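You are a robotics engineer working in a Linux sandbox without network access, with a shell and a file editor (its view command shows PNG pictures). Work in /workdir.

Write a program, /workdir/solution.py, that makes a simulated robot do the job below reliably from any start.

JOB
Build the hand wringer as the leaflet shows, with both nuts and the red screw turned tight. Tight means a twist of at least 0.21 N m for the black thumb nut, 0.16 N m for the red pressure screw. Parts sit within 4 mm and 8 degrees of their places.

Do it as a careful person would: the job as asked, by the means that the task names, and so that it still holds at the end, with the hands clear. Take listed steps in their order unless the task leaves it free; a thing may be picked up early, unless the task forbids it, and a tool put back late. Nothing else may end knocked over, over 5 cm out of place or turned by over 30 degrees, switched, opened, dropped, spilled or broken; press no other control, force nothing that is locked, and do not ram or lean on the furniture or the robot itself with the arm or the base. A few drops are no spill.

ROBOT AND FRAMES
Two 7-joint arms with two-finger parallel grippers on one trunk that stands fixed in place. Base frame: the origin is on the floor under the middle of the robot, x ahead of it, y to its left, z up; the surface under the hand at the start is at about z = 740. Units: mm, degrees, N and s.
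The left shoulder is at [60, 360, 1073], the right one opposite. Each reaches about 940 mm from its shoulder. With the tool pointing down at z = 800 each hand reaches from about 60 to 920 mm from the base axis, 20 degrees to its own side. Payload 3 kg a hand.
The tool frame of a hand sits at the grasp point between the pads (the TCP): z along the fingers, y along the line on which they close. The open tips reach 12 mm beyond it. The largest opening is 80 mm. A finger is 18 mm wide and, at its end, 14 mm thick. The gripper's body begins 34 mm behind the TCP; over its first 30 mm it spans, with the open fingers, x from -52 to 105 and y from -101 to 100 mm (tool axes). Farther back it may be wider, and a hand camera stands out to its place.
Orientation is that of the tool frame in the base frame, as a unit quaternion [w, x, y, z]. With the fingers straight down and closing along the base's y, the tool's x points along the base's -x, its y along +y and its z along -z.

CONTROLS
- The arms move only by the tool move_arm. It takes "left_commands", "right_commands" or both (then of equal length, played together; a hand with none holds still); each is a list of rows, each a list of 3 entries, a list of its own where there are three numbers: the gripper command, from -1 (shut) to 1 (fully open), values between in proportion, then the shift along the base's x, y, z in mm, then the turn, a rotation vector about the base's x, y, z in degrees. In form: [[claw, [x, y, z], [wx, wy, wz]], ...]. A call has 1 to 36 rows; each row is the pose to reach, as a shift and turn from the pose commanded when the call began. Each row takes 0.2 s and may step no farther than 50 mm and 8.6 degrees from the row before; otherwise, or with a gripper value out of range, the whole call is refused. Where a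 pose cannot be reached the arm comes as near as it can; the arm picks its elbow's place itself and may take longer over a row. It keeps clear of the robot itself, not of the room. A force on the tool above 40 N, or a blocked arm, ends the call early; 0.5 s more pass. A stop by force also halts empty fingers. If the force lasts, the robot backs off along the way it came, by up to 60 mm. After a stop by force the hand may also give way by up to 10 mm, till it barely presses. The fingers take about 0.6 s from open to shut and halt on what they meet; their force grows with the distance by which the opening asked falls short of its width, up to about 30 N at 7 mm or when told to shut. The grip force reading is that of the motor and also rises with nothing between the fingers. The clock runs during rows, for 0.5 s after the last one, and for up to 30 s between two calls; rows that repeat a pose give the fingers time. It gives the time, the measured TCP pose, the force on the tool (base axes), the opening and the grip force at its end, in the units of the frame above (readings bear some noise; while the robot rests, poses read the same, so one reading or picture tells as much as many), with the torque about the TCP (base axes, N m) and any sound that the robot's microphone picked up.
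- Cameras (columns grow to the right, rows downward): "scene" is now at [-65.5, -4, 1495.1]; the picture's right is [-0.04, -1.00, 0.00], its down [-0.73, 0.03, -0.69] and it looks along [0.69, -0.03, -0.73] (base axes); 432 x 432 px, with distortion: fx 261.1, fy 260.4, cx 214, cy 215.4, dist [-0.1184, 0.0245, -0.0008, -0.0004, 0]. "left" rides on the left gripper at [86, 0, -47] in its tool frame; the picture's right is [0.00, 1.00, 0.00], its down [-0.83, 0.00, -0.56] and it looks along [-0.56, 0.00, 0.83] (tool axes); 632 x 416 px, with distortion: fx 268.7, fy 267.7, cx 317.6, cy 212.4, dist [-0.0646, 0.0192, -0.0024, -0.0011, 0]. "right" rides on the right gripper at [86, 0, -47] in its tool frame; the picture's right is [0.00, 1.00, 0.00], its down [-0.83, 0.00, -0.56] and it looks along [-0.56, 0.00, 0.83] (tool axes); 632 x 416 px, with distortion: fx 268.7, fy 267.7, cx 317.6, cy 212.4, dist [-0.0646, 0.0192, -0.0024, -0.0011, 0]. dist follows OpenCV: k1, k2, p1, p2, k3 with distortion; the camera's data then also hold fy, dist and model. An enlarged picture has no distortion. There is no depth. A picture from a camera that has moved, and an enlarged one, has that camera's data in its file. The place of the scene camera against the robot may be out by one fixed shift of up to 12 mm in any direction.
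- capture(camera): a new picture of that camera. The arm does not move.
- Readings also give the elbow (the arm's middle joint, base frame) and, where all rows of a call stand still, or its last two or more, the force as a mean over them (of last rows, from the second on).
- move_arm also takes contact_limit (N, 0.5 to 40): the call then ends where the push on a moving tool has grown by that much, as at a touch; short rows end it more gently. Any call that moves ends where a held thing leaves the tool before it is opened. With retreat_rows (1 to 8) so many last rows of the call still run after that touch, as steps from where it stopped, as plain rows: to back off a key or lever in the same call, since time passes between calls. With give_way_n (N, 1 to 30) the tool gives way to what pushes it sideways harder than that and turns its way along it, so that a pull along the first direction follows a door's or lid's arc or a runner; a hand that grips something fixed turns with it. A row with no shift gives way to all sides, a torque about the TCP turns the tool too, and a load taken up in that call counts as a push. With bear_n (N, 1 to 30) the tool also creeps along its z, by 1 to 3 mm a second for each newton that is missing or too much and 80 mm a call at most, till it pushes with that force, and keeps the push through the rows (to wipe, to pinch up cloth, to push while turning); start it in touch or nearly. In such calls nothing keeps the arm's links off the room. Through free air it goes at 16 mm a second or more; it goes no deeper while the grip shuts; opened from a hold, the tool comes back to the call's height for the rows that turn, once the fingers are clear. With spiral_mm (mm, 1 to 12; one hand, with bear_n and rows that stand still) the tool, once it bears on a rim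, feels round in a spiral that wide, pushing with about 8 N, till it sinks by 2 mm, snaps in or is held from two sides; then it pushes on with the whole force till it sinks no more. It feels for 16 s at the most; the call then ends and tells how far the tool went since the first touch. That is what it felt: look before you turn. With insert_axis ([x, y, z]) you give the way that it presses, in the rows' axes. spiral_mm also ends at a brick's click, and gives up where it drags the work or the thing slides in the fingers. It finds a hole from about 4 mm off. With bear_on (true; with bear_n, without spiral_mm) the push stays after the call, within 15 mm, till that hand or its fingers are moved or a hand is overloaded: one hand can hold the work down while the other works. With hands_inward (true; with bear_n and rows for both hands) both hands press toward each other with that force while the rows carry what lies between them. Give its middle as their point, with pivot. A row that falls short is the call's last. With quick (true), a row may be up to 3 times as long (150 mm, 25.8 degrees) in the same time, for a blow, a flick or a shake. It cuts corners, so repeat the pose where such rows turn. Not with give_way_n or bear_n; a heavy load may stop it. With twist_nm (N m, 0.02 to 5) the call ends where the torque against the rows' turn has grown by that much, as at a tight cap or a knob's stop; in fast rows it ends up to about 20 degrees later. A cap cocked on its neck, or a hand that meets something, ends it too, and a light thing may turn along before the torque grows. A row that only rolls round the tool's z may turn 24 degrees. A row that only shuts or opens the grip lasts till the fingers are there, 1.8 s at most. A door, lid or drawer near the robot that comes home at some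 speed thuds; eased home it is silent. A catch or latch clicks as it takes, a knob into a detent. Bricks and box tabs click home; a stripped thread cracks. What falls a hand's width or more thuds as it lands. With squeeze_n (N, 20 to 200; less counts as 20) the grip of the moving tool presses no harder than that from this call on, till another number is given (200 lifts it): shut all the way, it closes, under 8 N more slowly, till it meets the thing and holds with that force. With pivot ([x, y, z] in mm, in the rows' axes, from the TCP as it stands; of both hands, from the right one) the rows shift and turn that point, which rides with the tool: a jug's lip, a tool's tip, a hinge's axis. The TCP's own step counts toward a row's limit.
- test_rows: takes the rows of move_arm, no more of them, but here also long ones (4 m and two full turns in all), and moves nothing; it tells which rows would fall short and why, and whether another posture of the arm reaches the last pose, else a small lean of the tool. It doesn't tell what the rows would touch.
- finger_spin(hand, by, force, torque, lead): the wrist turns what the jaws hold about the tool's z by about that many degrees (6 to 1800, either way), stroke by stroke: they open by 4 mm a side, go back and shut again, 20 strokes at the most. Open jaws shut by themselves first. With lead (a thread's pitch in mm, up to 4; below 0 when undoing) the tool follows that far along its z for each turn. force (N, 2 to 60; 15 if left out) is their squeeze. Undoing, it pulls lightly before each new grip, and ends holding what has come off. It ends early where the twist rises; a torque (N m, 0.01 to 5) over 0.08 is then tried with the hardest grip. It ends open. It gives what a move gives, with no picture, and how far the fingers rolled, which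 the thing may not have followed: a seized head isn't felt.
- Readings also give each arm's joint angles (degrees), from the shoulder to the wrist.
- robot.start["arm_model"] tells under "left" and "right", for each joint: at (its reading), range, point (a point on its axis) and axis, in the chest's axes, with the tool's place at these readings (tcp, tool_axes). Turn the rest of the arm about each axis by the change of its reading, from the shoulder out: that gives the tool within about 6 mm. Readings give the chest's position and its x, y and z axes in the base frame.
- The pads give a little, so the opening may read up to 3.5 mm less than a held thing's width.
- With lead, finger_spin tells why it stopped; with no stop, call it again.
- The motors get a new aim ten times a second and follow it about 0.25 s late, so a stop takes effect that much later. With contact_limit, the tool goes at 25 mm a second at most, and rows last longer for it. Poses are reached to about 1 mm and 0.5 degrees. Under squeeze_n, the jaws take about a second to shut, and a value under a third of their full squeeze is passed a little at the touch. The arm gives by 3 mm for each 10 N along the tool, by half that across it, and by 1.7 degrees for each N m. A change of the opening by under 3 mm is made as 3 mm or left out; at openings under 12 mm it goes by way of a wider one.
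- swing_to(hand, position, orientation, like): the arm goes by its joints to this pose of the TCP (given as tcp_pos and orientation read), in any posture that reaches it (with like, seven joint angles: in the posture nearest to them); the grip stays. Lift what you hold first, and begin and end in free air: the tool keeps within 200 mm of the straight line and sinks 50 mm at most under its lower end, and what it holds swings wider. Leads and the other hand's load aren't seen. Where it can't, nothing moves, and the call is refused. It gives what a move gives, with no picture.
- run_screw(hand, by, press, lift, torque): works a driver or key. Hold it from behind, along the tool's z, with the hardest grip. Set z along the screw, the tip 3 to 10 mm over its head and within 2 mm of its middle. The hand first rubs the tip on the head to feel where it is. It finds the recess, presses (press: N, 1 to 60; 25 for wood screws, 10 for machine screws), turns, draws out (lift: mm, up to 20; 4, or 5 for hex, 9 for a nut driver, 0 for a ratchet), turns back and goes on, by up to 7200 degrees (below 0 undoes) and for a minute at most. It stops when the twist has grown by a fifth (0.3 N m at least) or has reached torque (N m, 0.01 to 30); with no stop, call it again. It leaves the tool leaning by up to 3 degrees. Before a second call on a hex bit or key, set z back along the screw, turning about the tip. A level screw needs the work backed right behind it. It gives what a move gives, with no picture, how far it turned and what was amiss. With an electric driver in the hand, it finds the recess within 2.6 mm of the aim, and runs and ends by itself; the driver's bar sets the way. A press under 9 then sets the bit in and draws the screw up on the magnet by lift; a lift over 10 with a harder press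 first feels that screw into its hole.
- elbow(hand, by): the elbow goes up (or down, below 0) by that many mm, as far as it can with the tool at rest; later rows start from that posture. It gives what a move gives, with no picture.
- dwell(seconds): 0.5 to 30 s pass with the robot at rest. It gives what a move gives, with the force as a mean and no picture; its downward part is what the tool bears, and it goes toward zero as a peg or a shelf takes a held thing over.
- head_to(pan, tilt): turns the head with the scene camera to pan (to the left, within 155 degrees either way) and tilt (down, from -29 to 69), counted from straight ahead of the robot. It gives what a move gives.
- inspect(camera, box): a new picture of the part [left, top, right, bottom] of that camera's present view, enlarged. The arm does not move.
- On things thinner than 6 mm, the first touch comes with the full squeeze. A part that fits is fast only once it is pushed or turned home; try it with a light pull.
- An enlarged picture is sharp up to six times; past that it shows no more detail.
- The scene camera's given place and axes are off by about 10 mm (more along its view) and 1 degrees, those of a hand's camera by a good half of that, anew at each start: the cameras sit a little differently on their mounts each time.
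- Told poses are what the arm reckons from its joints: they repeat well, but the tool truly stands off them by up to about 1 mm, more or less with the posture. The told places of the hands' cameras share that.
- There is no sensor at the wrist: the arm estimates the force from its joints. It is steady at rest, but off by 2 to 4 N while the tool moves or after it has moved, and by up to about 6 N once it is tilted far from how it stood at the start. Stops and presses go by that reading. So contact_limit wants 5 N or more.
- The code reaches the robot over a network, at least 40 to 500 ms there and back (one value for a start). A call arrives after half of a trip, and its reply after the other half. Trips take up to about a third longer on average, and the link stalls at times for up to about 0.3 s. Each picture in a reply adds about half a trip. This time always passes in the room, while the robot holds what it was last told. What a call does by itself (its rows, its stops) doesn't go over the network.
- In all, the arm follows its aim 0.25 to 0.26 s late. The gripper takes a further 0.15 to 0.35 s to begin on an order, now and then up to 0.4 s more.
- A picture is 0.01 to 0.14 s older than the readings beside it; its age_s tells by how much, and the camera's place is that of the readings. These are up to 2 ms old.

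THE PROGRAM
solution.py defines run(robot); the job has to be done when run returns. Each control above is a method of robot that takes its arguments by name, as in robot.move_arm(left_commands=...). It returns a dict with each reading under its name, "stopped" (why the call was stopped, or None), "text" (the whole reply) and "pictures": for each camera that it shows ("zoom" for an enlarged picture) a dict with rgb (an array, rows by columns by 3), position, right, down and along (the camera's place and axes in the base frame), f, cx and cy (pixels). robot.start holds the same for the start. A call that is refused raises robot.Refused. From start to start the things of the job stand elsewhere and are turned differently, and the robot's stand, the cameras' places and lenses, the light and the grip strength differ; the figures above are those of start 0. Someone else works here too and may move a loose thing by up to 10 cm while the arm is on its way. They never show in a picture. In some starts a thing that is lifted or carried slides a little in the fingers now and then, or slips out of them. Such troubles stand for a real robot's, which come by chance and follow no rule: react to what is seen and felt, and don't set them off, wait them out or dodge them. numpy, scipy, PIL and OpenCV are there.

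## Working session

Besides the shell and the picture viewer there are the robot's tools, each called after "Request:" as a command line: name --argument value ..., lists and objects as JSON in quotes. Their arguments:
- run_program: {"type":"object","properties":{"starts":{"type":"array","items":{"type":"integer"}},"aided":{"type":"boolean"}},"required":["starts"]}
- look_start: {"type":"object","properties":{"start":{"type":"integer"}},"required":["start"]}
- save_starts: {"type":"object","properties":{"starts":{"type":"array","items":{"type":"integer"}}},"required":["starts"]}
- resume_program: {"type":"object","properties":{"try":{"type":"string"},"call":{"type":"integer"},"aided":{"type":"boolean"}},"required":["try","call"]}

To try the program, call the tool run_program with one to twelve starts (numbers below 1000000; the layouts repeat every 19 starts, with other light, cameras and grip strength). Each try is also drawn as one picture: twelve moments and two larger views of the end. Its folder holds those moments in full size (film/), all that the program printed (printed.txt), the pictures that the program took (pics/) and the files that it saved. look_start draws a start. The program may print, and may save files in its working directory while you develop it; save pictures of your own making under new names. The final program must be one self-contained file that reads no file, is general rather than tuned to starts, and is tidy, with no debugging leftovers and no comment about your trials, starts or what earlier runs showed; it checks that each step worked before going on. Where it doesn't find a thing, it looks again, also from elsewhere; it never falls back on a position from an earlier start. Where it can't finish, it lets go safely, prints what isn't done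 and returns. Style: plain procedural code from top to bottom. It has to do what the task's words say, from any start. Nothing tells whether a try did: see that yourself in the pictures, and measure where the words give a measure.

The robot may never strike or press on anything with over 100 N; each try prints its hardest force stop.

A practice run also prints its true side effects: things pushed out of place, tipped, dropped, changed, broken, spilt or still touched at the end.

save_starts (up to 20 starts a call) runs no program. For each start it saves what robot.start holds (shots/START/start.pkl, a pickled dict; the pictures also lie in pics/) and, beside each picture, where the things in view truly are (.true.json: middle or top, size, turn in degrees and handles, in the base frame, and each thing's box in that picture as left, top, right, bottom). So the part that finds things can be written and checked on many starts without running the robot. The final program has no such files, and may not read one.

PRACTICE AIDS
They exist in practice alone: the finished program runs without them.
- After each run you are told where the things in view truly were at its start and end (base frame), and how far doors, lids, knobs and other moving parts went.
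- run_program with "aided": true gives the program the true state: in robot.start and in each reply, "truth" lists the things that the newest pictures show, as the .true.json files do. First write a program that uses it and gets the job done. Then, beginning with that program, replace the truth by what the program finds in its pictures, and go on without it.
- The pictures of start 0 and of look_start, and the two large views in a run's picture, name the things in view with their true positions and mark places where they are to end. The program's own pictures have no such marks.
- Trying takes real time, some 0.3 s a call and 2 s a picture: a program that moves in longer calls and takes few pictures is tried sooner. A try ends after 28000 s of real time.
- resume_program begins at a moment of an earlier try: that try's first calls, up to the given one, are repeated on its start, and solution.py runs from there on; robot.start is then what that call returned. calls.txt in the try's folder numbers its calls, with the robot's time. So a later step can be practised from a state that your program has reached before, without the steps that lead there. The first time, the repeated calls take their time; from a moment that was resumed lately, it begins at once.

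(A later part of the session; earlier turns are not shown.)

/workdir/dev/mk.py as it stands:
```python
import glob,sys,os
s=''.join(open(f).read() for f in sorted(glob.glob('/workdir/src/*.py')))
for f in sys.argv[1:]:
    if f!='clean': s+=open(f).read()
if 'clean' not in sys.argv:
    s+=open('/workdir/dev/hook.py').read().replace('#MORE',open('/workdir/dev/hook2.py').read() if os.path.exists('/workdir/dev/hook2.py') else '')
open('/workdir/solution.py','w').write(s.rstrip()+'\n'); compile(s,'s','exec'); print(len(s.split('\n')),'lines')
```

```bash
cd /workdir; cat src/e_motion.py src/g_survey.py
```

```text
# ---------------------------------------------------------------- reach and clearance

DOWN = turn(180 * Y)
MARGINS = (1.5, 3, 6, 11, 18)
TOUCH = 7


class Unfinished(Exception):
    """The job cannot go on."""


def forearm_poses(arm, wrist, forearm, hinge):
    poses = np.tile(np.eye(4), (len(wrist), 1, 1))
    poses[:, :3] = np.stack([-forearm, -arm.side * hinge, arm.side * np.cross(forearm, hinge), wrist], axis=2)
    return poses


def posture(arm, tools):
    """For a stack of tool poses, with the elbow up: the forearm's poses and the strain, infinite if out of reach."""
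    along = tools[:, :3, 2]
    flange = tools[:, :3, 3] - 207 * along
    forearm = unit(flange - arm.shoulder)
    for _ in range(6):
        ahead = forearm + 0.18 * unit(flange - arm.shoulder)
        ahead = unit(ahead - along * dot(ahead, along)[:, None])
        wrist = flange - 88 * ahead
        span, line = norm(wrist - arm.shoulder, axis=1), unit(wrist - arm.shoulder)
        bend = np.arccos(np.clip((span ** 2 + 392.8 ** 2 - 326.6 ** 2) / (2 * 392.8 * span), -1, 1)) + np.radians(12.1)
        forearm = np.cos(bend)[:, None] * line - np.sin(bend)[:, None] * unit(Z - line * line[:, 2:])
    hinge = np.cross(ahead, along)
    roll = np.degrees(np.arctan2(-arm.side * dot(tools[:, :3, 0], hinge), -dot(tools[:, :3, 0], ahead)))
    roll = (roll + 225) % 360 - 225
    lean = angle(hinge, np.cross(Z, line))
    strain = (span - 660).clip(0) / 30 + np.abs(roll + 45) / 400 + lean / 60 + (lean - 60).clip(0) / 5
    able = (span > 250) & (span < 704) & (roll > -200) & (roll < 108) & (lean < 100) & (dot(forearm, ahead) > 0.1)
    return forearm_poses(arm, wrist, forearm, hinge), np.where(able, strain, np.inf)


def forearm_now(arm):
    """The forearm's pose as the readings show it."""
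    link = arm.tool @ turn(arm.side * arm.joints[6] * Z)
    wrist, hinge = apply(link, (88, 0, -207)), link[:3, 1]
    forearm = apply(turn(12.1 * unit(np.cross(arm.elbow - arm.shoulder, wrist - arm.elbow))), wrist - arm.elbow)
    return forearm_poses(arm, wrist[None], unit(forearm - hinge * dot(forearm, hinge))[None], hinge[None])[0]


def hand_bodies(tool, opening):
    fingers = [Record(shape=FINGER, pose=tool @ turn(a * Z) @ shift(y=opening / 2)) for a in (0, 180)]
    return fingers + [Record(shape=PALM, pose=tool)]


def known(job, *without):
    return [body for body in job.bodies if body.pose is not None and not any(body is other for other in without)]


def terrain(job, *without):
    """Height maps of the table with all things on it, 1 mm to a cell, widened by each of the margins,
    and how far ahead the hand may go without coming near the wall."""
    origin = job.board.pose[:2, 3] - (550, 800)
    heights = np.full((1600, 1100), job.board.pose[2, 3] - BOARD_HEIGHT, np.float32)
    for body in known(job, *without):
        pose = shift(*-origin) @ body.pose
        for piece in body.shape.solids:
            points, planes = apply(pose, piece.corners), piece.planes @ inverse(pose)
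            cells = points[:, :2].round().clip(0, (1099, 1599)).astype(np.int32)
            low, size = cells.min(0), np.ptp(cells, axis=0) + 1
            footprint = cv2.fillConvexPoly(np.zeros(size[::-1], np.uint8), cv2.convexHull(cells - low), 1)
            cells, roof = np.argwhere(footprint.T) + low, planes[planes[:, 2] > 0.05]
            tops = (-(cells @ roof[:, :2].T + roof[:, 3]) / roof[:, 2]).min(1).clip(None, points[:, 2].max())
            heights[cells[:, 1], cells[:, 0]] = np.maximum(heights[cells[:, 1], cells[:, 0]], tops)
    discs = [cv2.getStructuringElement(cv2.MORPH_ELLIPSE, (2 * int(margin) + 1,) * 2) for margin in MARGINS]
    maps = np.dstack([cv2.dilate(heights, disc) for disc in discs])
    return Record(origin=origin, maps=maps, farthest=job.board.pose[0, 3] + 290)


def headroom(land, poses, points):
    """For each pose and each margin: how far the lowest of the points stays above the height map."""
    world = np.float32(poses[:, :3, :3]) @ np.float32(points.T) + np.float32(poses[:, :3, 3:])
    column = (world[:, 0] - land.origin[0] + 0.5).astype(int).clip(0, land.maps.shape[1] - 1)
    row = (world[:, 1] - land.origin[1] + 0.5).astype(int).clip(0, land.maps.shape[0] - 1)
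    return (world[:, 2, :, None] - land.maps[row, column]).min(1)


def stance_cost(land, arm, tools, *openings):
    """How awkward each tool pose is for the arm; infinite if out of reach or in collision. The fingers are
    checked at each of the openings."""
    forearms, cost = posture(arm, tools)
    tilt, ahead = angle(tools[:, :3, 2], -Z), tools[:, 0, 3] - 200 * tools[:, 0, 2].clip(None, 0)
    cost = np.where((tilt < 72) & (ahead < land.farthest), cost + tilt / 25, np.inf)
    for pose in arm.balked:
        cost += 5 * np.exp(-norm((tools - pose) / (0.6, 0.6, 0.6, 150), axis=(1, 2)) ** 2)
    able = np.flatnonzero(np.isfinite(cost))
    for some in np.array_split(able, len(able) // 300 + 1):
        clear = headroom(land, tools[some], PALM_SKIN)[:, 1:] > MARGINS[1:]
        clear &= headroom(land, forearms[some], FOREARM_SKIN)[:, [-2, -1, -1, -1]] > 8
        for side, opening in product((0, 180), openings):
            fingers = tools[some] @ turn(side * Z)
            fingers[:, :3, 3] += fingers[:, :3, 1] * np.resize(opening, len(tools))[some, None] / 2
            clear &= headroom(land, fingers, FINGER_SKIN)[:, :-1] > 1
        cost[some] += np.array([np.inf, 4, 1.5, 0.4, 0])[clear.sum(1)]
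    return cost


def between(arm, start, goal, step):
    """Tool poses from start to goal, turning the way round that the wrist allows."""
    ends = []
    for pose in (start, goal):
        lean = swing(-Z, pose[:3, 2])
        yaw = arm.side * turn_vector(turn(-lean) @ pose @ DOWN)[2]
        ends.append(np.r_[pose[:3, 3], lean, arm.side * ((yaw + 245) % 360 - 245)])
    change = ends[1] - ends[0]
    count = int(max(norm(change[:3]) / step, (norm(change[3:6]) + abs(change[6])) / 8)) + 1
    stops = [ends[0] + change * k / count for k in range(1, count + 1)]
    return [shift(*stop[:3]) @ turn(stop[3:6]) @ turn(stop[6] * Z) @ DOWN for stop in stops]


def route(land, arm, goal):
    """Tool poses up, across and down towards the goal, as far as they are clear in any posture of the arm;
    None if there is no way."""
    fingers = [apply(turn(a * Z) @ shift(y=y), FINGER.corners) for a in (0, 180) for y in (10, 40)]
    points, step, clearance = np.vstack([PALM_SKIN, SWEEP_SKIN, *fingers]), 45, 14
    if arm.held is not None:
        points, step, clearance = np.vstack([points, apply(arm.hold, skin(arm.held.shape, 12))]), 30, 28
    low = shift(z=max(0, 14 - headroom(land, goal[None], points)[0, -1])) @ goal
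    for height in np.arange(max(min(arm.tool[2, 3], low[2, 3]), land.maps[0, 0, 0] + 105), 1200, 12):
        a, b = (shift(z=max(0, height - pose[2, 3])) @ pose for pose in (arm.tool, low))
        if headroom(land, np.array([a] + between(arm, a, b, 18)), points)[:, -1].min() > clearance:
            legs = [(c, d) for c, d in ((arm.tool, a), (a, b), (b, low)) if not np.allclose(c, d)]
            return [pose for c, d in legs for pose in between(arm, c, d, step) + [d]] + [low]
    return None


# ---------------------------------------------------------------- moving

def read(job, reply):
    for arm in job.arms:
        if arm.name + '_tcp_pos' in reply:
            arm.tool = shift(*reply[arm.name + '_tcp_pos'])
            arm.tool[:3, :3] = Rotation.from_quat(np.roll(reply[arm.name + '_orientation'], -1)).as_matrix()
            arm.gap, arm.moment = reply[arm.name + '_opening'], np.array(reply[arm.name + '_moment'])
            arm.joints, arm.elbow = np.array(reply[arm.name + '_joint angles']), np.array(reply[arm.name + '_elbow'])
            if arm.held is not None:
                arm.held.pose = arm.tool @ arm.hold


def order(job, control, **arguments):
    reply = getattr(job.robot, control)(**arguments)
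    read(job, reply)
    return reply


def drive(job, arm, poses, **options):
    """Takes the tool through the poses; tells whether it got through without a stop."""
    for first in range(0, len(poses), 20):
        some = poses[first:first + 20]
        rows = [[float(arm.opening) / 40 - 1, (pose[:3, 3] - arm.tool[:3, 3]).tolist(),
                 turn_vector(pose @ inverse(arm.tool)).tolist()] for pose in some]
        try:
            reply = order(job, 'move_arm', **{arm.name + '_commands': rows}, **options)
        except job.robot.Refused:
            return False
        short = inverse(some[-1]) @ arm.tool
        if reply['stopped'] or norm(short[:3, 3]) > 8 or norm(turn_vector(short)) > 4:
            return False
    return True


def slide(job, arm, goal, step, **options):
    return drive(job, arm, between(arm, arm.tool, goal, step), **options)


def feel(job, arm, goal, step=3, via=()):
    """Moves slowly and stops at a touch; tells whether it got there."""
    poses = [arm.tool, *via]
    return drive(job, arm, poses[1:] + between(arm, poses[-1], goal, step), contact_limit=TOUCH)


def set_fingers(job, arm, opening):
    arm.opening = min(opening, 80)
    drive(job, arm, [arm.tool], squeeze_n=150)


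def holding(arm):
    return arm.gap > arm.width - 7


def has_room(land, arm, goal):
    """Whether the forearm, as it stands now, stays clear when the tool goes down to the goal."""
    pose = shift(*goal[:3, 3] - arm.tool[:3, 3]) @ forearm_now(arm)
    return headroom(land, pose[None], FOREARM_SKIN)[0, 2] > 2


def unwind(job, arm):
    """Lifts the hand over everything and swings the arm back into its usual posture."""
    slide(job, arm, shift(z=max(0, 1170 - arm.tool[2, 3])) @ arm.tool, 25)
    if arm.tool[2, 3] > 1030:
        with suppress(job.robot.Refused):
            order(job, 'swing_to', hand=arm.name, position=[540, 330 * arm.side, 1180], orientation=[0, 0, 1, 0],
                  like=arm.usual_joints)


def travel(job, arm, goal, further=0):
    """Takes the tool over everything to a goal in free air, with the other arm out of the way; tells whether
    it got there with room to go down so much further."""
    other = job.arms[arm is job.arms[0]]
    if goal is not arm.park and norm(other.tool[:3, 3] - other.park[:3, 3]) > 100:
        travel(job, other, other.park)
    land = terrain(job, arm.held)
    for again in (False, True):
        if again or abs(arm.joints[2]) > 75 or abs(arm.joints[4]) > 110:
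            unwind(job, arm)
        poses = route(land, arm, goal)
        if poses is None or not drive(job, arm, poses):
            if arm.held is not None and not holding(arm):
                return False
            continue
        if abs(dot(arm.elbow - arm.shoulder, unit(np.cross(forearm_now(arm)[:3, 3] - arm.shoulder, Z)))) > 20:
            with suppress(job.robot.Refused):
                order(job, 'elbow', hand=arm.name, by=200)
        if has_room(land, arm, shift(z=-further) @ goal):
            if norm(goal[:3, 3] - arm.tool[:3, 3]) < 3 or feel(job, arm, goal, 10):
                return True
            break
    arm.balked.append(goal)
    return False


# ---------------------------------------------------------------- taking pictures

def photograph(job, camera, points, border=15):
    """An enlarged picture of the points with a border (mm) round them."""
    lens = camera.lens
    carrier = np.eye(4) if camera.arm is None else camera.arm.tool
    local = apply(inverse(carrier @ camera.place @ camera.mount), points)
    flat = (local[:, :2] / local[:, 2:].clip(40)).clip(-1.4, 1.4)
    square = dot(flat, flat)[:, None]
    distortion = 1 + lens['dist'][0] * square + lens['dist'][1] * square ** 2
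    pixels = flat * distortion * lens['f'] + (lens['cx'], lens['cy'])
    size = np.array(lens['rgb'].shape[1::-1])
    border = border * lens['f'] / local[:, 2:].clip(40)
    low, high = (pixels - border).min(0).clip(0, size), (pixels + border).max(0).clip(0, size)
    half = size * max(((high - low) / size).max(), 1 / 6) / 2
    centre = ((low + high) / 2).clip(half, size - half)
    window = np.r_[centre - half, centre + half].round().astype(int).tolist()
    data = order(job, 'inspect', camera=camera.name, box=window)['pictures']['zoom']
    hands = [body for arm in job.arms for body in hand_bodies(arm.tool, arm.gap)]
    forearms = [Record(shape=FOREARM, pose=forearm_now(arm)) for arm in job.arms]
    return make_picture(data, camera.mount, camera.gain, hands + forearms)


def viewpoint(arm, target, distance, heading, slant):
    """The tool pose that points the hand camera at a target, along a heading and so far off the vertical."""
    place = arm.camera.place
    pose = turn(heading * Z) @ turn((angle(place[:3, 2], Z) - slant) * Y) @ DOWN
    return shift(*(target - apply(pose @ place, distance * Z))) @ pose


def rough_gain(rgb):
    """Gains that give the bright part of a picture, which is the table, its slightly cool grey."""
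    pixels = rgb[rgb.max(2) < 250].astype(np.float32)
    bright = pixels[pixels.sum(1) >= np.percentile(pixels.sum(1), 70)]
    return np.insert(np.exp((-0.025, 0.055) - np.median(hue(bright), axis=0)), 1, 1)


def balance_white(job, camera, pictures):
    """Sets the camera's gains so that the board shows its known blue."""
    spots = apply(job.frame.pose, list(product(range(-110, 111, 8), range(-430, 431, 8), [0])))
    spots = [(picture, project(picture, spots)) for picture in pictures]
    hues = np.vstack([hue(sample(picture.rgb, at[None])[0][in_picture(picture, at)]) for picture, at in spots])
    wanted = found = 0.9 * HUES[BLUE, :2]
    for width in (0.12, 0.1, 0.06, 0.04, 0.03):
        found = np.average(hues, axis=0, weights=np.exp(-dot(hues - found, hues - found) / width ** 2) + 1e-12)
    gain = np.float32(np.insert(np.exp((wanted - found) / 0.9), 1, 1))
    camera.gain = camera.gain * gain
    for picture in pictures:
        for level in picture.levels:
            level *= gain


# ---------------------------------------------------------------- getting to know the table

SURE = 0.45
NEAR = (6, 4, 2.5, 1.5, 1)
FIRST_GUESSES = [shift(*offset) for offset in sorted(product(range(-50, 51, 25), repeat=2), key=norm)]


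def set_up(robot):
    job = Record(robot=robot, kit=kit())
    job.arms = [Record(name=name, side=side, shoulder=np.array([60, 360 * side, 1073]), opening=80, held=None,
                       usual_joints=list(robot.start[name + '_joint angles']), balked=[],
                       park=shift(400, 480 * side, 1100) @ turn(-60 * side * Z) @ DOWN)
                for name, side in (('left', 1), ('right', -1))]
    read(job, robot.start)
    cameras = {name: Record(name=name, arm=None, lens=data, place=None, mount=np.eye(4), gain=rough_gain(data['rgb']))
               for name, data in robot.start['pictures'].items()}
    job.scene = cameras['scene']
    for arm in job.arms:
        arm.camera = cameras[arm.name]
        arm.camera.arm, arm.camera.place = arm, inverse(arm.tool) @ camera_pose(arm.camera.lens)
    job.frame, job.board = Record(shape=frame_shape(), pose=None), Record(shape=board_shape(), pose=None)
    job.leaflet = Record(shape=leaflet_shape(800), pose=None)
    holder = kind('screw holder', holder_shape(), [None], [], [], spread=(6, 6, 3, 2, 2, 12))
    job.parts = [Record(**vars(sort), pose=None, homes=[], seat=None, doubted=np.zeros(3))
                 for sort in job.kit + [holder] for _ in sort.seats]
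    job.bodies = [job.frame, job.board, job.leaflet] + job.parts
    return job


def turn_head(job, pan, tilt):
    order(job, 'head_to', pan=float(pan), tilt=float(tilt))
    job.scene.place = camera_pose(order(job, 'capture', camera='scene')['pictures']['scene'])


def find_frame(job):
    """Finds the frame roughly with the scene camera and turns the head to it."""
    frame, floor = job.frame, TABLE_HEIGHT + BOARD_HEIGHT
    for pan in (0, 30, -30):
        turn_head(job, pan, 47)
        centre = apply(turn(pan * Z), (590, 0, floor))
        picture = photograph(job, job.scene, centre[None], 420)
        best = 0.4, None
        for _, pose in guesses([picture], shape(frame.shape.solids[:2]), UPRIGHT, centre, 300, floor + 4, 3):
            frame.pose = pose
            fit([picture], [frame], [], [freedom([frame], (15, 15, 10, 1, 1, 3))], (14, 9, 5, 3))
            score = support([picture], frame, [])
            if score > best[0]:
                best = score, frame.pose
        frame.pose = best[1]
        if frame.pose is not None:
            balance_white(job, job.scene, [picture])
            label = frame.shape.solids[1].corners * (1, 0.8, 1) * 0.5 + frame.shape.solids[1].corners.mean(0) * 0.5
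            ways_round = (frame.pose, frame.pose @ HALF_TURN)
            labels = np.array([project(picture, apply(pose, label)) for pose in ways_round])
            frame.pose = ways_round[sample(picture.rgb, labels)[..., 0].sum(1).argmax()]
            frame.pose = job.board.pose = shift(*frame.pose[:2, 3], floor) @ turn(turn_vector(frame.pose)[2] * Z)
            job.leaflet.pose = frame.pose @ shift(120, 0, -BOARD_HEIGHT)
            return
    raise Unfinished('the frame was not found')


def survey(job, arm, target, radius, views):
    target, pictures = apply(job.frame.pose, target), []
    for distance, heading, slant in views:
        if travel(job, arm, viewpoint(arm, target, distance, heading * arm.side, slant)):
            pictures.append(photograph(job, arm.camera, target[None], radius))
    if len(pictures) < 2:
        raise Unfinished('the table could not be looked over')
    return pictures


def survey_board(job, arm):
    target = job.board.shape.middle + 340 * arm.side * Y
    return survey(job, arm, target, 260, [(400, 0, 28), (400, -90, 15), (380, -170, 20)])


def survey_frame(job, arm):
    return survey(job, arm, (-40, 0, 90), 170, [(380, -150, 35), (360, -70, 45), (380, 15, 30)])


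def match_frame(job, pictures):
    """Moves the frame from its rough place, and one hand camera on its mount, until the pictures confirm it."""
    frame, board, rough = job.frame, job.board, job.frame.pose
    for offset in FIRST_GUESSES:
        frame.pose = board.pose = offset @ rough
        for picture in pictures:
            picture.pose = picture.told
        for reaches in ((30, 18, 10, 6), (10, 6, 3)):
            freedoms = [freedom([frame, board], (15, 15, 1, 0.05, 0.05, 2)), freedom(pictures, (8, 0.7))]
            fit(pictures, [frame], [frame, board], freedoms, reaches)
        if support(pictures, frame, [board]) > SURE + 0.1:
            return
    raise Unfinished('the frame was not recognised from close by')


def calibrate(job, views):
    """Finds the frame exactly, and how each camera truly sits on its mount."""
    frame, board = job.frame, job.board
    for arm, pictures in zip(job.arms, views):
        balance_white(job, arm.camera, pictures)
        match_frame(job, pictures)
    everything = sum(views, [])
    freedoms = [freedom([frame, board], (5, 5, 1, 0.05, 0.05, 1))]
    freedoms += [freedom(pictures, (4, 0.4)) for pictures in views]
    freedoms += [freedom([picture], (0.4, 0.06)) for picture in everything]
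    fit(everything, [frame, board], [frame, board], freedoms, (3, 2, 1.5))
    for arm, pictures in zip(job.arms, views):
        errors = np.array([inverse(picture.told) @ picture.pose for picture in pictures])
        arm.camera.mount = twist(np.r_[errors[:, :3, 3].mean(0), turn_vector(errors).mean(0)])


def calibrate_scene(job):
    """Finds how the scene camera truly sits on its mount."""
    pictures = [photograph(job, job.scene, corners(body), 40) for body in (job.frame, job.board)]
    fit(pictures, [job.frame], known(job), [freedom(pictures, (10, 1))], (40, 25, 14, 8))
    fit(pictures, [job.frame, job.board], known(job), [freedom(pictures, (10, 1))], (8, 5, 3, 2))
    job.scene.mount = inverse(pictures[0].told) @ pictures[0].pose


def find_leaflet(job, arm):
    """Looks behind the arm's half of the board for the leaning plane on which two pictures show the same print.
    Until it is found, the whole back of the board counts as blocked."""
    pictures = []
    for y in (220, 400):
        target = apply(job.frame.pose, (230, y * arm.side, 120))
        if not travel(job, arm, viewpoint(arm, target, 400, 0, 55)):
            return False
        pictures.append(photograph(job, arm.camera, target[None], 400))
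    sideways, up = np.meshgrid(np.arange(-450, 451, 5), np.arange(10, 270, 5))
    grid = np.dstack([up * 0.5, sideways, up * 0.866])
    greys = [np.log(picture.levels[1][..., 0] + 20) for picture in pictures]
    best = 0.5, None
    for x, yaw in product(range(110, 300, 5), range(-20, 21, 2)):
        pose = job.frame.pose @ shift(x, 310 * arm.side, -BOARD_HEIGHT) @ turn(yaw * Z)
        pixels = [project(picture, apply(pose, grid)) for picture in pictures]
        a, b = (image - cv2.blur(image, (7, 7)) for image in map(sample, greys, np.divide(pixels, 2)))
        shown = np.all(list(map(in_picture, pictures, pixels)), 0)
        agreement = shown * 2 * a * b / (cv2.blur(a * a + b * b, (7, 7)) + 0.005)
        agreement = ndimage.uniform_filter1d(agreement.mean(0), 84, mode='constant')
        if agreement.max() > best[0]:
            best = agreement.max(), pose @ shift(y=sideways[0, agreement.argmax()])
    if best[1] is not None:
        job.leaflet.shape, job.leaflet.pose = leaflet_shape(235), best[1]
    return best[1] is not None


def take_stock(job, pictures):
    """Searches both halves of the board for the parts whose places are not known, the big ones first."""
    centres = [apply(job.frame.pose, job.board.shape.middle + 270 * side * Y) for side in (1, -1)]
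    floor = job.frame.pose[2, 3]
    for part in 2 * sorted(job.parts, key=lambda part: -np.prod((part.shape.high - part.shape.low)[:2])):
        if part.pose is None:
            score, pose = best_of(search(pictures, part, known(job), centre, 330, floor) for centre in centres)
            part.pose = pose if score > SURE + 0.05 else None


def get_to_know(job):
    for arm in job.arms:
        slide(job, arm, arm.park, 45)
    find_frame(job)
    views = [(survey_board(job, arm), survey_frame(job, arm)) for arm in job.arms]
    calibrate(job, [board + frame for board, frame in views])
    if not find_leaflet(job, job.arms[1]):
        find_leaflet(job, job.arms[0])
    take_stock(job, views[0][0] + views[1][0])
    for arm in job.arms:
        travel(job, arm, arm.park)
    calibrate_scene(job)
```

```bash
cd /workdir; cat src/a_geometry.py src/b_models.py src/c_vision.py
```

```text
"""Builds the hand wringer with two arms.

Every thing is modelled as a few convex solids and located by fitting its outline to pictures.
Each part is looked at, picked up, measured again over the frame, eased into its place and checked.
Units are mm and degrees; a pose is a 4 x 4 matrix.
"""
from contextlib import suppress
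from itertools import cycle, product
from types import SimpleNamespace as Record

import cv2
import numpy as np
from scipy import linalg, ndimage
from scipy.spatial import ConvexHull
from scipy.spatial.transform import Rotation

# ---------------------------------------------------------------- poses

X, Y, Z = np.eye(3)
inverse = np.linalg.inv
norm = np.linalg.norm


def shift(x=0.0, y=0.0, z=0.0):
    pose = np.eye(4)
    pose[:3, 3] = x, y, z
    return pose


def turn(vector):
    pose = np.eye(4)
    pose[:3, :3] = cv2.Rodrigues(np.radians(np.asarray(vector, float)))[0]
    return pose


def turn_about(point, vector):
    return shift(*point) @ turn(vector) @ shift(*-point)


def twist(vector):
    return shift(*vector[:3]) @ turn(vector[3:])


def turn_vector(pose):
    return Rotation.from_matrix(pose[..., :3, :3]).as_rotvec(degrees=True)


def apply(pose, points):
    return np.asarray(points, float) @ pose[:3, :3].T + pose[:3, 3]


def unit(vectors):
    return vectors / (norm(vectors, axis=-1, keepdims=True) + 1e-12)


def dot(a, b):
    return (a * b).sum(-1)


def angle(a, b):
    return np.degrees(np.arccos(np.clip(dot(unit(a), unit(b)), -1, 1)))


def swing(a, b):
    """The smallest rotation vector that takes direction a to direction b."""
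    return unit(np.cross(a, b)) * angle(a, b)


# ---------------------------------------------------------------- solids

GREEN, RED, WOOD, BRASS, WHITE, BLACK, STEEL, BLUE, HOLE, MIRROR, ROBOT, ROOM = range(12)


def solid(corners, colour, bevel=0.0):
    """A convex solid: its corners, its face planes and points along its edges."""
    hull = ConvexHull(np.asarray(corners, float))
    normals, edges = hull.equations[:, :3], []
    for face, k in product(range(len(normals)), range(3)):
        other = hull.neighbors[face, k]
        if other > face and normals[face] @ normals[other] < 0.9999:
            a, b = hull.points[hull.simplices[face, [k - 1, k - 2]]]
            count = int(norm(b - a) / 1.5) + 1
            along = (np.arange(count)[:, None] + 0.5) / count
            shared = [*unit(b - a), *normals[face], *normals[other], norm(b - a) / count, bevel]
            edges.append(np.hstack([a + along * (b - a), np.tile(shared, (count, 1))]))
    return Record(corners=hull.points[hull.vertices], planes=np.unique(hull.equations.round(5), axis=0),
                  edges=np.vstack(edges), colour=colour)


def prism(outline, span, colour, bevel=0.0, axis='z'):
    """A convex outline in (x, y) drawn out along z, or one in (x, z) drawn out along y."""
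    corners = np.array([(a, b, c) for a, b in outline for c in span], float)
    return solid(corners if axis == 'z' else corners[:, [0, 2, 1]], colour, bevel)


def box(xs, ys, zs, colour, bevel=0.0):
    return solid(list(product(xs, ys, zs)), colour, bevel)


def circle(radius, a=0.0, b=0.0):
    count = 12 if radius < 8 else 20
    steps = np.arange(count) * 2 * np.pi / count
    return np.column_stack([np.cos(steps), np.sin(steps)]) * radius * (1 + 1.65 / count ** 2) + (a, b)


def rounded(half_x, half_y, radius):
    return np.vstack([circle(radius, a * (half_x - radius), b * (half_y - radius)) for a in (1, -1) for b in (1, -1)])


def shape(solids):
    corners = np.vstack([s.corners for s in solids])
    low, high = corners.min(0), corners.max(0)
    return Record(solids=solids, corners=corners, low=low, high=high, middle=(low + high) / 2,
                  planes=np.vstack([s.planes for s in solids]), colours=np.array([s.colour for s in solids]),
                  starts=np.cumsum([0] + [len(s.planes) for s in solids[:-1]]),
                  edges=np.vstack([s.edges for s in solids]),
                  edge_solid=np.repeat(np.arange(len(solids)), [len(s.edges) for s in solids]))


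def middle(body):
    return apply(body.pose, body.shape.middle)


def corners(body):
    return apply(body.pose, body.shape.corners)


def cast(eye, rays, bodies):
    """What each ray from the eye meets first: how far off, which body, which of its solids, what colour."""
    depth = np.full(len(rays), 1e4)
    owner, piece, colour = np.full(len(rays), -1), np.full(len(rays), -1), np.full(len(rays), ROOM)
    for number, body in enumerate(bodies):
        form, start = body.shape, (eye - body.pose[:3, 3]) @ body.pose[:3, :3]
        way = rays @ body.pose[:3, :3] + 1e-9
        low, high = (form.low - start) / way, (form.high - start) / way
        near = np.flatnonzero(np.minimum(low, high).max(1) < np.maximum(low, high).min(1))
        if len(near) == 0:
            continue
        slope = way[near] @ form.planes[:, :3].T + 1e-12
        reach = -(form.planes[:, :3] @ start + form.planes[:, 3]) / slope
        enter = np.maximum.reduceat(np.where(slope < 0, reach, -1e5), form.starts, axis=1)
        leave = np.minimum.reduceat(np.where(slope > 0, reach, 1e5), form.starts, axis=1)
        enter[(enter > leave) | (enter < 35)] = 1e5
        first = enter.min(1) < depth[near]
        hit = near[first]
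        depth[hit], owner[hit], piece[hit] = enter.min(1)[first], number, enter.argmin(1)[first]
        colour[hit] = form.colours[piece[hit]]
    return Record(depth=depth, owner=owner, piece=piece, colour=colour)


# ---------------------------------------------------------------- the kit
# The frame's origin lies under its middle on the board, with y along the rollers and the label towards -x.
# Each part is drawn the way it sits in the finished wringer.

TABLE_HEIGHT, BOARD_HEIGHT = 740, 9


def frame_shape():
    solids = [prism(rounded(69.7, 144.7, 12), (4, 10.6), GREEN, 1.6), box((-64, -44), (-45, 45), (10.5, 10.8), WHITE)]
    for end in (1, -1):
        plate = (121.2 * end, 132.8 * end)
        solids += [prism([(-54, 10.6), (54, 10.6), (29.5, 50), (-29.5, 50)], plate, GREEN, 0.8, 'y'),
                   box((-29.4, 29.4), plate, (50, 72), GREEN, 0.8),
                   prism(circle(2.85, 22.3 * end, 127 * end), (195.2, 222), STEEL, 0.8)]
        for side in (1, -1):
            outlines = [[(14.9, 50), (29.6, 50), (29.6, 195.2), (17.5, 195.2), (14.9, 192.2)],
                        [(6.6, 72), (14.9, 72), (14.9, 125.3), (6.6, 121.2)],
                        [(29.6, 66.5), (79.7, 77.5), (79.7, 84.6), (29.6, 84.6)]]
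            solids += [prism(np.multiply(outline, (side, 1)), plate, GREEN, 0.8, 'y') for outline in outlines]
            solids.append(prism(circle(3.7, 62 * side, 127 * end), (84.6, 98.6), STEEL, 1.2))
    return shape(solids)


def board_shape():
    strips = [((-249, 119), (440, 448.5)), ((-249, 119), (-488.5, -480)), ((-150, -30), (242, 250)),
              ((-133, -125), (-45, 75)), *product([(-180, -170), (-20, -10)], [(285, 427), (-374, -234)])]
    rails = [box(xs, ys, (0, 6), WOOD) for xs, ys in strips]
    return shape([box((-250, 120), (-490, 450), (-BOARD_HEIGHT, 0), BLUE)] + rails)


def roller_shape(crank):
    solids = [prism(circle(21), (-98, 98), WHITE, 1, 'y'),
              prism(circle(5.7), (-151 if crank else -137, 137), STEEL, 0, 'y'),
              prism(circle(10), (136.2, 140.8), STEEL, 0.5, 'y'), prism(circle(10), (-140.8, -136.2), STEEL, 0.5, 'y')]
    if crank:
        solids += [prism(np.vstack([circle(8.5), circle(8, 0, -55)]), (-155.5, -150.6), GREEN, 0.3, 'y'),
                   prism(circle(8.8, 0, -55), (-214.6, -155.5), RED, 0.7, 'y')]
    return shape(solids)


def gutter_shape():
    return shape([prism(rounded(27.6, 104.2, 7), (22.5, 24), STEEL), prism(rounded(27, 103.6, 7), (0, 22.5), MIRROR)])


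def apron_shape():
    holes = [prism(circle(5.3, 0, y), (0.5, 8.7), HOLE) for y in (127, -127)]
    return shape([prism(rounded(24.9, 139.7, 6), (0.6, 8.6), WOOD, 0.5)] + holes)


def block_shape():
    ears = [box((12 * a, 20.7 * a), (6.6 * b, 10.9 * b), (0, 20), BRASS, 0.5) for a in (1, -1) for b in (1, -1)]
    return shape([box((-14, 14), (-6.7, 6.7), (0, 20), BRASS, 0.3), prism(circle(6.3), (20, 30), BRASS, 2.4)] + ears)


def spring_shape():
    return shape([prism(circle(10.6), (0.3, 23.7), RED, 0.8), prism(circle(7.6), (0.2, 23.8), HOLE)])


def beam_shape():
    return shape([box((-21, 21), (-120, 120), (0, 13), BLACK, 0.4),
                  box((-13.5, 13.5), (-138, 138), (0, 13), BLACK, 0.4)])


def bar_shape():
    holes = [prism(circle(4.3, 22.3 * end, 127 * end), (-0.1, 16.1), HOLE) for end in (1, -1)]
    holes.append(prism(circle(4.2), (-0.1, 22.1), HOLE))
    return shape([prism(rounded(29.2, 142.5, 6), (0, 16), GREEN, 0.7), prism(circle(12), (16, 22), BRASS, 0.5)] + holes)


def nut_shape():
    return shape([prism(circle(13.7), (4.2, 14.8), BLACK, 0.3), prism(circle(8.4), (0.2, 4.2), BLACK),
                  prism(circle(3.4), (0.1, 14.9), HOLE)])


def screw_shape():
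    lobes = [(7, 13 * np.cos(a), 13 * np.sin(a)) for a in np.radians([0, 60, 120])] + [(17.6, 0, 0)]
    levels = [(47, 2.2), (49.6, 0), (60.4, 0), (63, 2.2)]
    knob = [solid([(x, y, z) for z, cut in levels for end in (1, -1)
                   for x, y in circle(radius - cut, a * end, b * end)], RED)
            for radius, a, b in lobes]
    return shape(knob + [prism(circle(3.6), (0, 47), STEEL, 1)])


def holder_shape():
    return shape([prism(rounded(25, 25, 4), (0, 40), WOOD, 0.5), prism(circle(5.2), (0.1, 40.1), HOLE)])


def leaflet_shape(half_width):
    return shape([prism([(-5, 0), (150, 268), (200, 268), (200, 0)], (-half_width, half_width), ROOM, 0, 'y')])


# ---------------------------------------------------------------- the robot's hand, in its tool frame

def skin(form, spacing):
    """Points spread over the surface of a shape, closer together along its sharp edges."""
    sharp = form.edges[dot(form.edges[:, 6:9], form.edges[:, 9:12]) < 0.5, :3]
    points = [some[np.unique((some / size).round(), axis=0, return_index=True)[1]]
              for some, size in ((np.vstack([form.corners, form.edges[:, :3]]), spacing), (sharp, spacing / 3))]
    for piece in form.solids:
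        spans = zip(piece.corners.min(0), piece.corners.max(0))
        grid = np.array(list(product(*[np.linspace(a, b, int((b - a) / spacing) + 2) for a, b in spans])))
        depth = (grid @ piece.planes[:, :3].T + piece.planes[:, 3]).max(1)
        points.append(grid[(depth < 0.01) & (depth > -spacing / 2)])
    return np.vstack(points)


FINGER = shape([box((-9, 9), (0, 14), (-6, 12), ROBOT),
                solid([*product((-9, 9), (6, 14), [-6]), *product((-10.5, 10.5), (15, 26), (-24, -34))], ROBOT)])
PALM = shape([solid([*product((-18, 18), (-101, 101), [-34]), *product((-21, 21), (-101, 101), [-100])], ROBOT),
              box((-52, -30), (-16, 16), (-80, -45), ROBOT), box((72, 108), (-17, 17), (-84, -46), ROBOT),
              solid([*product([20], (-8, 8), (-88, -102)), *product([80], (-8, 8), (-62, -76))], ROBOT),
              prism(circle(46), (-265, -100), ROBOT), box((-35, 35), (-90, 90), (-140, -105), ROBOT)])
# The forearm is drawn from the wrist joint, with x towards the elbow and y towards the robot's middle.
FOREARM = shape([solid([(x, y, z) for x, z in circle(56) for y in (-55, 130)]
                       + [(x, y, z) for x, z in circle(58, 330) for y in (-60, 65)], ROBOT)])
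# The room round the hand that the forearm's end may take up, whatever the posture.
SWEEP = shape([prism(circle(200), (-265, -150), ROBOT)])
FINGER_SKIN, PALM_SKIN, FOREARM_SKIN, SWEEP_SKIN = skin(FINGER, 4), skin(PALM, 11), skin(FOREARM, 22), skin(SWEEP, 30)


# ---------------------------------------------------------------- fitting outlines to pictures

# Mean and spread of log(red / green) and log(blue / green) for each colour, after white balance.
HUES = np.array([(-0.62, -0.25, 0.24, 0.12), (1.05, 0.02, 0.4, 0.14), (0.2, -0.31, 0.07, 0.1),
                 (0.22, -0.7, 0.16, 0.22), (0.0, 0.0, 0.06, 0.05), (-0.055, 0.11, 0.06, 0.06),
                 (-0.05, 0.08, 0.09, 0.08), (-0.27, 0.23, 0.06, 0.06), (0, 0, 9, 9)] + [(-0.02, 0.04, 0.1, 0.1)] * 3)


def hue(rgb):
    logs = np.log(rgb + 8)
    return logs[..., ::2] - logs[..., 1:2]


def likeness(rgb, colour):
    """From 0 to 1: how well pixels match a colour, whatever their brightness."""
    darkness = 8 / (rgb.mean(-1, keepdims=True) + 8)
    wanted = HUES[colour]
    off = (hue(rgb) - wanted[..., :2] * (1 - darkness)) / np.hypot(wanted[..., 2:], 0.2 * darkness)
    return 1 / (1 + (dot(off, off) / 3) ** 3)


def project(picture, points):
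    local = (points - picture.pose[:3, 3]) @ picture.pose[:3, :3]
    return local[..., :2] / np.maximum(local[..., 2:], 1) * picture.focal + picture.centre


def in_picture(picture, pixels, border=4):
    return ((pixels > border) & (pixels < np.array(picture.rgb.shape[1::-1]) - 1 - border)).all(-1)


def sample(image, pixels):
    return cv2.remap(image, pixels.astype(np.float32), None, cv2.INTER_LINEAR, borderMode=cv2.BORDER_REPLICATE)


def outline(picture, body, bodies, most):
    """Points on the edges of a body that the picture should show, with the way across each edge."""
    eye, axes, edges = picture.pose[:3, 3], body.pose[:3, :3], body.shape.edges
    ray = edges[:, :3] - (eye - body.pose[:3, 3]) @ axes
    front_a, front_b = dot(ray, edges[:, 6:9]) < 0, dot(ray, edges[:, 9:12]) < 0
    crease = front_a & front_b & (dot(edges[:, 6:9], edges[:, 9:12]) < 0.5)
    chosen = np.flatnonzero((front_a != front_b) | crease)
    chosen = chosen[in_picture(picture, project(picture, apply(body.pose, edges[chosen, :3])))]
    stride = max(1.0, len(chosen) / most)
    chosen = chosen[np.arange(0, len(chosen) - 0.5, stride).astype(int)]
    edges, crease, piece = edges[chosen], crease[chosen], body.shape.edge_solid[chosen]
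    across = np.cross(edges[:, 3:6], unit(ray[chosen]))
    length = edges[:, 12] * stride * norm(across, axis=1)
    across = unit(across) * np.where(dot(across, edges[:, 6:9] + edges[:, 9:12]) < 0, -1, 1)[:, None]
    cut = edges[:, 13] * np.minimum(dot(across, edges[:, 6:9]), dot(across, edges[:, 9:12])).clip(0)
    cut[dot(edges[:, 6:9], edges[:, 9:12]) > 0.5] = 0
    points, across = apply(body.pose, edges[:, :3]), across @ axes.T
    count = len(points)
    rays = unit(np.vstack([points - 0.3 * across, points + 0.3 * across]) - eye)
    met = cast(eye, rays, [body] + [b for b in bodies if b is not body] + picture.robot)
    colour, behind = met.colour[:count], met.colour[count:]
    own = (met.owner == 0) & (met.piece == np.tile(piece, 2))
    drop = met.depth[count:] - norm(points - eye, axis=1)
    keep = own[:count] & np.where(crease, own[count:] | (colour != behind), (drop > 3) | (colour != behind))
    keep &= (drop > -3) & (colour != MIRROR)
    return Record(points=(points - cut[:, None] * across)[keep], across=across[keep], length=length[keep],
                  colour=colour[keep], behind=behind[keep])


def find_edges(picture, line, reach):
    """Adds to each outline point the three likeliest edges within reach: their offsets in mm and their merits."""
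    local = line.across @ picture.pose[:3, :2]
    line.pixel = (line.points - picture.pose[:3, 3]) @ picture.pose[:3, 2] * norm(local, axis=1) / picture.focal
    level = int(np.clip(np.ceil(np.log2(reach / np.median(line.pixel) / 22)), 0, len(picture.levels) - 1))
    step = 2.0 ** level
    half = int(np.clip(reach / np.median(line.pixel) / step, 3, 40)) + 3
    normal = unit(local) * step
    grid = project(picture, line.points)[:, None] + np.arange(-half, half + 1)[:, None] * normal[:, None]
    sideways = (normal[:, ::-1] * (1, -1))[:, None]
    profile = sum(sample(picture.levels[level], (grid + k * sideways) / step) for k in (-1.5, 0, 1.5)) / 3
    slope = ndimage.gaussian_filter1d(profile, 1.0, axis=1, order=1)
    profile = ndimage.gaussian_filter1d(profile, 0.7, axis=1)
    tint = slope - unit(profile) * dot(slope, unit(profile))[..., None]
    strength = np.sqrt(dot(slope, slope) + 8 * dot(tint, tint))
    before, peak, after = strength[:, 2:-4], strength[:, 3:-3], strength[:, 4:-2]
    inner, outer, colour = profile[:, :-6], profile[:, 6:], line.colour[:, None]
    contrast = (peak / (profile[:, 3:-3].mean(2) + 40) / 0.04) ** 2
    merit = contrast / (1 + contrast) * (peak >= before) * (peak > after) * (0.05 + 0.95 * likeness(inner, colour))
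    distinct = norm(HUES[line.colour, :2] - HUES[line.behind, :2], axis=1) > 0.22
    merit *= 1 - 0.9 * likeness(outer, colour) * (distinct & (line.colour != HOLE))[:, None]
    darker = (line.colour == HOLE) | ((line.colour == BLACK) & np.isin(line.behind, (ROOM, WOOD, WHITE)))
    merit[darker[:, None] & (inner.sum(2) > outer.sum(2))] *= 0.2
    fraction = 0.5 * (after - before) / np.maximum(2 * peak - before - after, 1e-6)
    place = np.arange(3 - half, half - 2) + fraction.clip(-1, 1)
    best = np.argsort(-merit * (1 - 0.4 * (place / half) ** 2), axis=1)[:, :3]
    line.offsets = np.take_along_axis(place, best, 1) * step * line.pixel[:, None]
    line.merits = np.take_along_axis(merit, best, 1)
    line.weight = line.length / np.maximum(4, 10 * line.pixel) * np.where(line.colour == line.behind, 0.25, 1)
    line.noise = np.hypot(0.25, 0.5 * line.pixel)


def leverage(line, axes):
    """How far each outline point moves across its edge for a shift (mm) and a turn (degrees) in these axes."""
    across = line.across @ axes[:3, :3]
    return np.hstack([across, np.radians(np.cross((line.points - axes[:3, 3]) @ axes[:3, :3], across))])


def freedom(things, spread, axes=None):
    """Lets bodies or pictures move together in a fit, by about this spread in the given axes or their own."""
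    members = [(thing, np.eye(4) if axes is None else inverse(thing.pose) @ axes) for thing in things]
    return Record(members=members, spread=np.repeat(spread, 6 // len(spread)))


def fit(pictures, targets, bodies, freedoms, reaches, most=400):
    """Moves what is free until the outlines of the targets lie on the edges in the pictures."""
    stiffness = np.concatenate([free.spread for free in freedoms]) ** -2.0
    total = np.zeros(len(stiffness))
    for reach in reaches:
        lines, rows = [], []
        for picture, body in product(pictures, targets):
            line = outline(picture, body, bodies, most)
            if len(line.points) < 5:
                continue
            find_edges(picture, line, reach)
            block = np.zeros((len(line.points), len(freedoms), 6))
            for k, free in enumerate(freedoms):
                for thing, axes in free.members:
                    if thing is body or thing is picture:
                        block[:, k] = leverage(line, thing.pose @ axes) * (1 if thing is body else -1)
            lines.append(line)
            rows.append(block.reshape(len(block), -1))
        if not lines:
            break
        rows = np.vstack(rows)
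        offsets, merits, weight, noise = (np.concatenate([getattr(line, name) for line in lines])
                                          for name in ('offsets', 'merits', 'weight', 'noise'))
        change = np.zeros(len(total))
        for share in (0.6, 0.6, 0.45, 0.35, 0.25, 0.2, 0.15, 0.15):
            width = np.hypot(noise, share * reach)[:, None]
            belief = merits ** 2 * np.exp(-0.5 * ((offsets - (rows @ change)[:, None]) / width) ** 2)
            belief *= (weight / np.hypot(noise, 0.1 * reach) ** 2 / (belief.sum(1) + 0.15))[:, None]
            change = np.linalg.solve((rows.T * belief.sum(1)) @ rows + np.diag(stiffness),
                                     rows.T @ dot(belief, offsets) - stiffness * total)
        total += change
        for free, part in zip(freedoms, change.reshape(-1, 6)):
            for thing, axes in free.members:
                thing.pose = thing.pose @ axes @ twist(part) @ inverse(axes)


def support(pictures, body, bodies):
    """The share of a body's outline that the pictures confirm, in the direction where it is least."""
    seen, expected = np.zeros((3, 3)), np.zeros((3, 3))
    for picture in pictures:
        line = outline(picture, body, bodies, 500)
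        if len(line.points) >= 5:
            find_edges(picture, line, 2)
            found = (line.merits * (np.abs(line.offsets) < 2.5 * line.noise[:, None])).max(1)
            seen += (line.across.T * line.weight * np.minimum(1, 2 * found)) @ line.across
            expected += (line.across.T * line.weight) @ line.across
    if np.trace(expected) < 2:
        return 0.0
    return linalg.eigvalsh(*(sums + 0.03 * np.trace(sums) * np.eye(3) for sums in (seen, expected)))[0]


def camera_pose(data):
    pose = shift(*data['position'])
    pose[:3, :3] = Rotation.from_matrix(np.column_stack([data['right'], data['down'], data['along']])).as_matrix()
    return pose


def make_picture(data, mount, gain, robot):
    levels = [data['rgb'].astype(np.float32) * np.float32(gain)]
    for _ in range(3):
        levels.append(cv2.pyrDown(levels[-1]))
    return Record(rgb=levels[0], levels=levels, told=camera_pose(data), pose=camera_pose(data) @ mount,
                  focal=data['f'], centre=np.array([data['cx'], data['cy']]), robot=robot)
```

```bash
cd /workdir; ls runs/038_start428; ls runs/038_start428/pics | tail -12; tail -45 runs/038_start428/calls.txt | cut -c1-260; cat runs/038_start428/printed.txt; cat dev/lib.py; cat dev/res.py
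```

```text
calls.txt
film
film.png
pics
printed.txt
solution.py
802_zoom.json
802_zoom.png
805_zoom.json
805_zoom.png
810_zoom.json
810_zoom.png
811_zoom.json
811_zoom.png
814_zoom.json
814_zoom.png
816_zoom.json
816_zoom.png
718 1453.9 s move_arm
719 1455.9 s elbow
720 1456.2 s inspect
721 1459.8 s move_arm
722 1461.5 s elbow
723 1461.8 s inspect
724 1473.5 s move_arm
725 1475.6 s elbow
726 1475.9 s inspect
727 1476.4 s inspect
728 1480.9 s move_arm
729 1483.8 s swing_to
730 1488.7 s move_arm
731 1491.2 s move_arm
732 1491.5 s inspect
733 1495.2 s move_arm
734 1496.4 s elbow
735 1496.7 s inspect
736 1507.2 s move_arm
737 1509.2 s elbow
738 1509.4 s inspect
739 1510.0 s inspect
740 1514.4 s move_arm
741 1517.4 s swing_to
742 1522.2 s move_arm
743 1525.0 s move_arm
744 1525.3 s inspect
745 1529.5 s move_arm
746 1531.4 s elbow
747 1531.6 s inspect
748 1540.1 s move_arm
749 1541.9 s move_arm
750 1543.1 s elbow
751 1545.8 s move_arm
752 1546.1 s inspect
753 1546.6 s inspect
754 1552.0 s move_arm
755 1554.6 s move_arm
756 1554.9 s inspect
757 1558.5 s move_arm
758 1558.8 s inspect
759 1576.7 s move_arm
760 1577.8 s elbow
761 1581.4 s move_arm
762 1582.7 s elbow
Stopped: the thumb nut cannot be gripped where it lies
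Not done: thumb nut, pressure screw
import sys,glob,json,pickle,time
for f in sorted(glob.glob('/workdir/src/*.py')): exec(compile(open(f).read(),f,'exec'))
np.set_printoptions(precision=2,suppress=True,linewidth=160)
def pinhole(d):
    d=dict(d)
    if 'dist' in d:
        K=np.array([[d['f'],0,d['cx']],[0,d['fy'],d['cy']],[0,0,1]]); K2=K.copy(); K2[1,1]=d['f']
        d['rgb']=cv2.undistort(d['rgb'],K,np.array(d['dist']),None,K2)
    return d
def loadpic(f):
    c=json.load(open(f[:-4]+'.json')); c['rgb']=cv2.imread(f)[:,:,::-1].copy(); return pinhole(c)
CAMT=np.eye(4); CAMT[:3,:3]=np.array([[0,1,0],[-0.8271,0,-0.562],[-0.562,0,0.8271]]).T; CAMT[:3,3]=86,0,-47
def handb(T,w): return [Record(shape=FINGER,pose=T@turn(a*Z)@shift(y=w/2)) for a in (0,180)]+[Record(shape=PALM,pose=T)]
def mk(d,hand=True,mount=np.eye(4),gain=(1,1,1)):
    p=make_picture(pinhole(d),mount,gain,[])
    if hand: p.robot=handb(p.told@inverse(CAMT),80)
    return p
def draw(p,targets,bodies,sc=1.0):
    im=cv2.resize((255*(p.rgb.clip(0,255)/255)**0.7).astype(np.uint8),None,fx=sc,fy=sc,interpolation=cv2.INTER_CUBIC)
    for b in targets:
        l=outline(p,b,bodies,900)
        if len(l.points)<5: continue
        find_edges(p,l,2); ok=(l.merits*(abs(l.offsets)<2.5*l.noise[:,None])).max(1)>0.3
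        for u,o in zip((project(p,l.points)+.5)*sc-.5,ok):
            x,y=int(round(u[0])),int(round(u[1]))
            if 0<=y<im.shape[0] and 0<=x<im.shape[1]: im[y,x]=(255,255,0) if o else (255,0,255)
    return im
def mont(ims,cols,out='/tmp/a.png'):
    h=max(i.shape[0] for i in ims); w=max(i.shape[1] for i in ims); M=np.zeros((h*((len(ims)+cols-1)//cols),w*cols,3),np.uint8)
    for k,i in enumerate(ims): M[k//cols*h:k//cols*h+i.shape[0],k%cols*w:k%cols*w+i.shape[1]]=i
    cv2.imwrite(out,M[:,:,::-1])
def vec(T): return np.r_[T[:3,3],turn_vector(T)]
# res.py run n tag nkinds : builds a solution.py that goes on from a snapshot; resume at the printed call
exec(open('/workdir/dev/snap.py').read())
r=Run(sys.argv[1]); sn=r.at(int(sys.argv[2]),sys.argv[3]); st=dict(r.R[0][2]); st['pictures']={c:dict(p,rgb=p['rgb'].shape) for c,p in st['pictures'].items()}
def plain(x):
    if isinstance(x,np.ndarray): return 'np.array(%r)'%x.tolist()
    if isinstance(x,dict): return '{'+','.join('%r:%s'%(k,plain(v)) for k,v in x.items())+'}'
    if isinstance(x,(list,tuple)): return '['+','.join(map(plain,x))+']'
    return repr(x.item() if isinstance(x,np.generic) else x)
open('/tmp/res.py','w').write('''
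_sn,_st=%s,%s
_su=set_up
def set_up(robot):
    for p in _st['pictures'].values(): p['rgb']=np.full(p['rgb'],128,np.uint8)
    job=_su(Record(start=_st)); job.robot=robot; return job
def get_to_know(job):
    sn=_sn
    for b,p in zip(job.bodies,sn['poses']): b.pose=p
    for b,p in zip(job.parts,sn['seats']): b.seat=p
    job.leaflet.shape=leaflet_shape(sn['leaf'])
    for a,v in zip(job.arms,sn['arms']): vars(a).update(v)
    for c,v in zip((job.scene,job.arms[0].camera,job.arms[1].camera),sn['cams']): c.mount,c.gain,c.place=v
    order(job,'dwell',seconds=0.5)
    for k in job.kit: k.seats=k.seats[sum(p.seat is not None for p in job.parts if p.name==k.name):]
    job.kit=[k for k in job.kit if k.seats][:%s]
'''%(plain(sn),plain(st),sys.argv[4]))
os.system('python3 /workdir/dev/mk.py /tmp/res.py'); print('snapshot at',sn['n'],r.R[sn['n']][2].get('time_s'))
```

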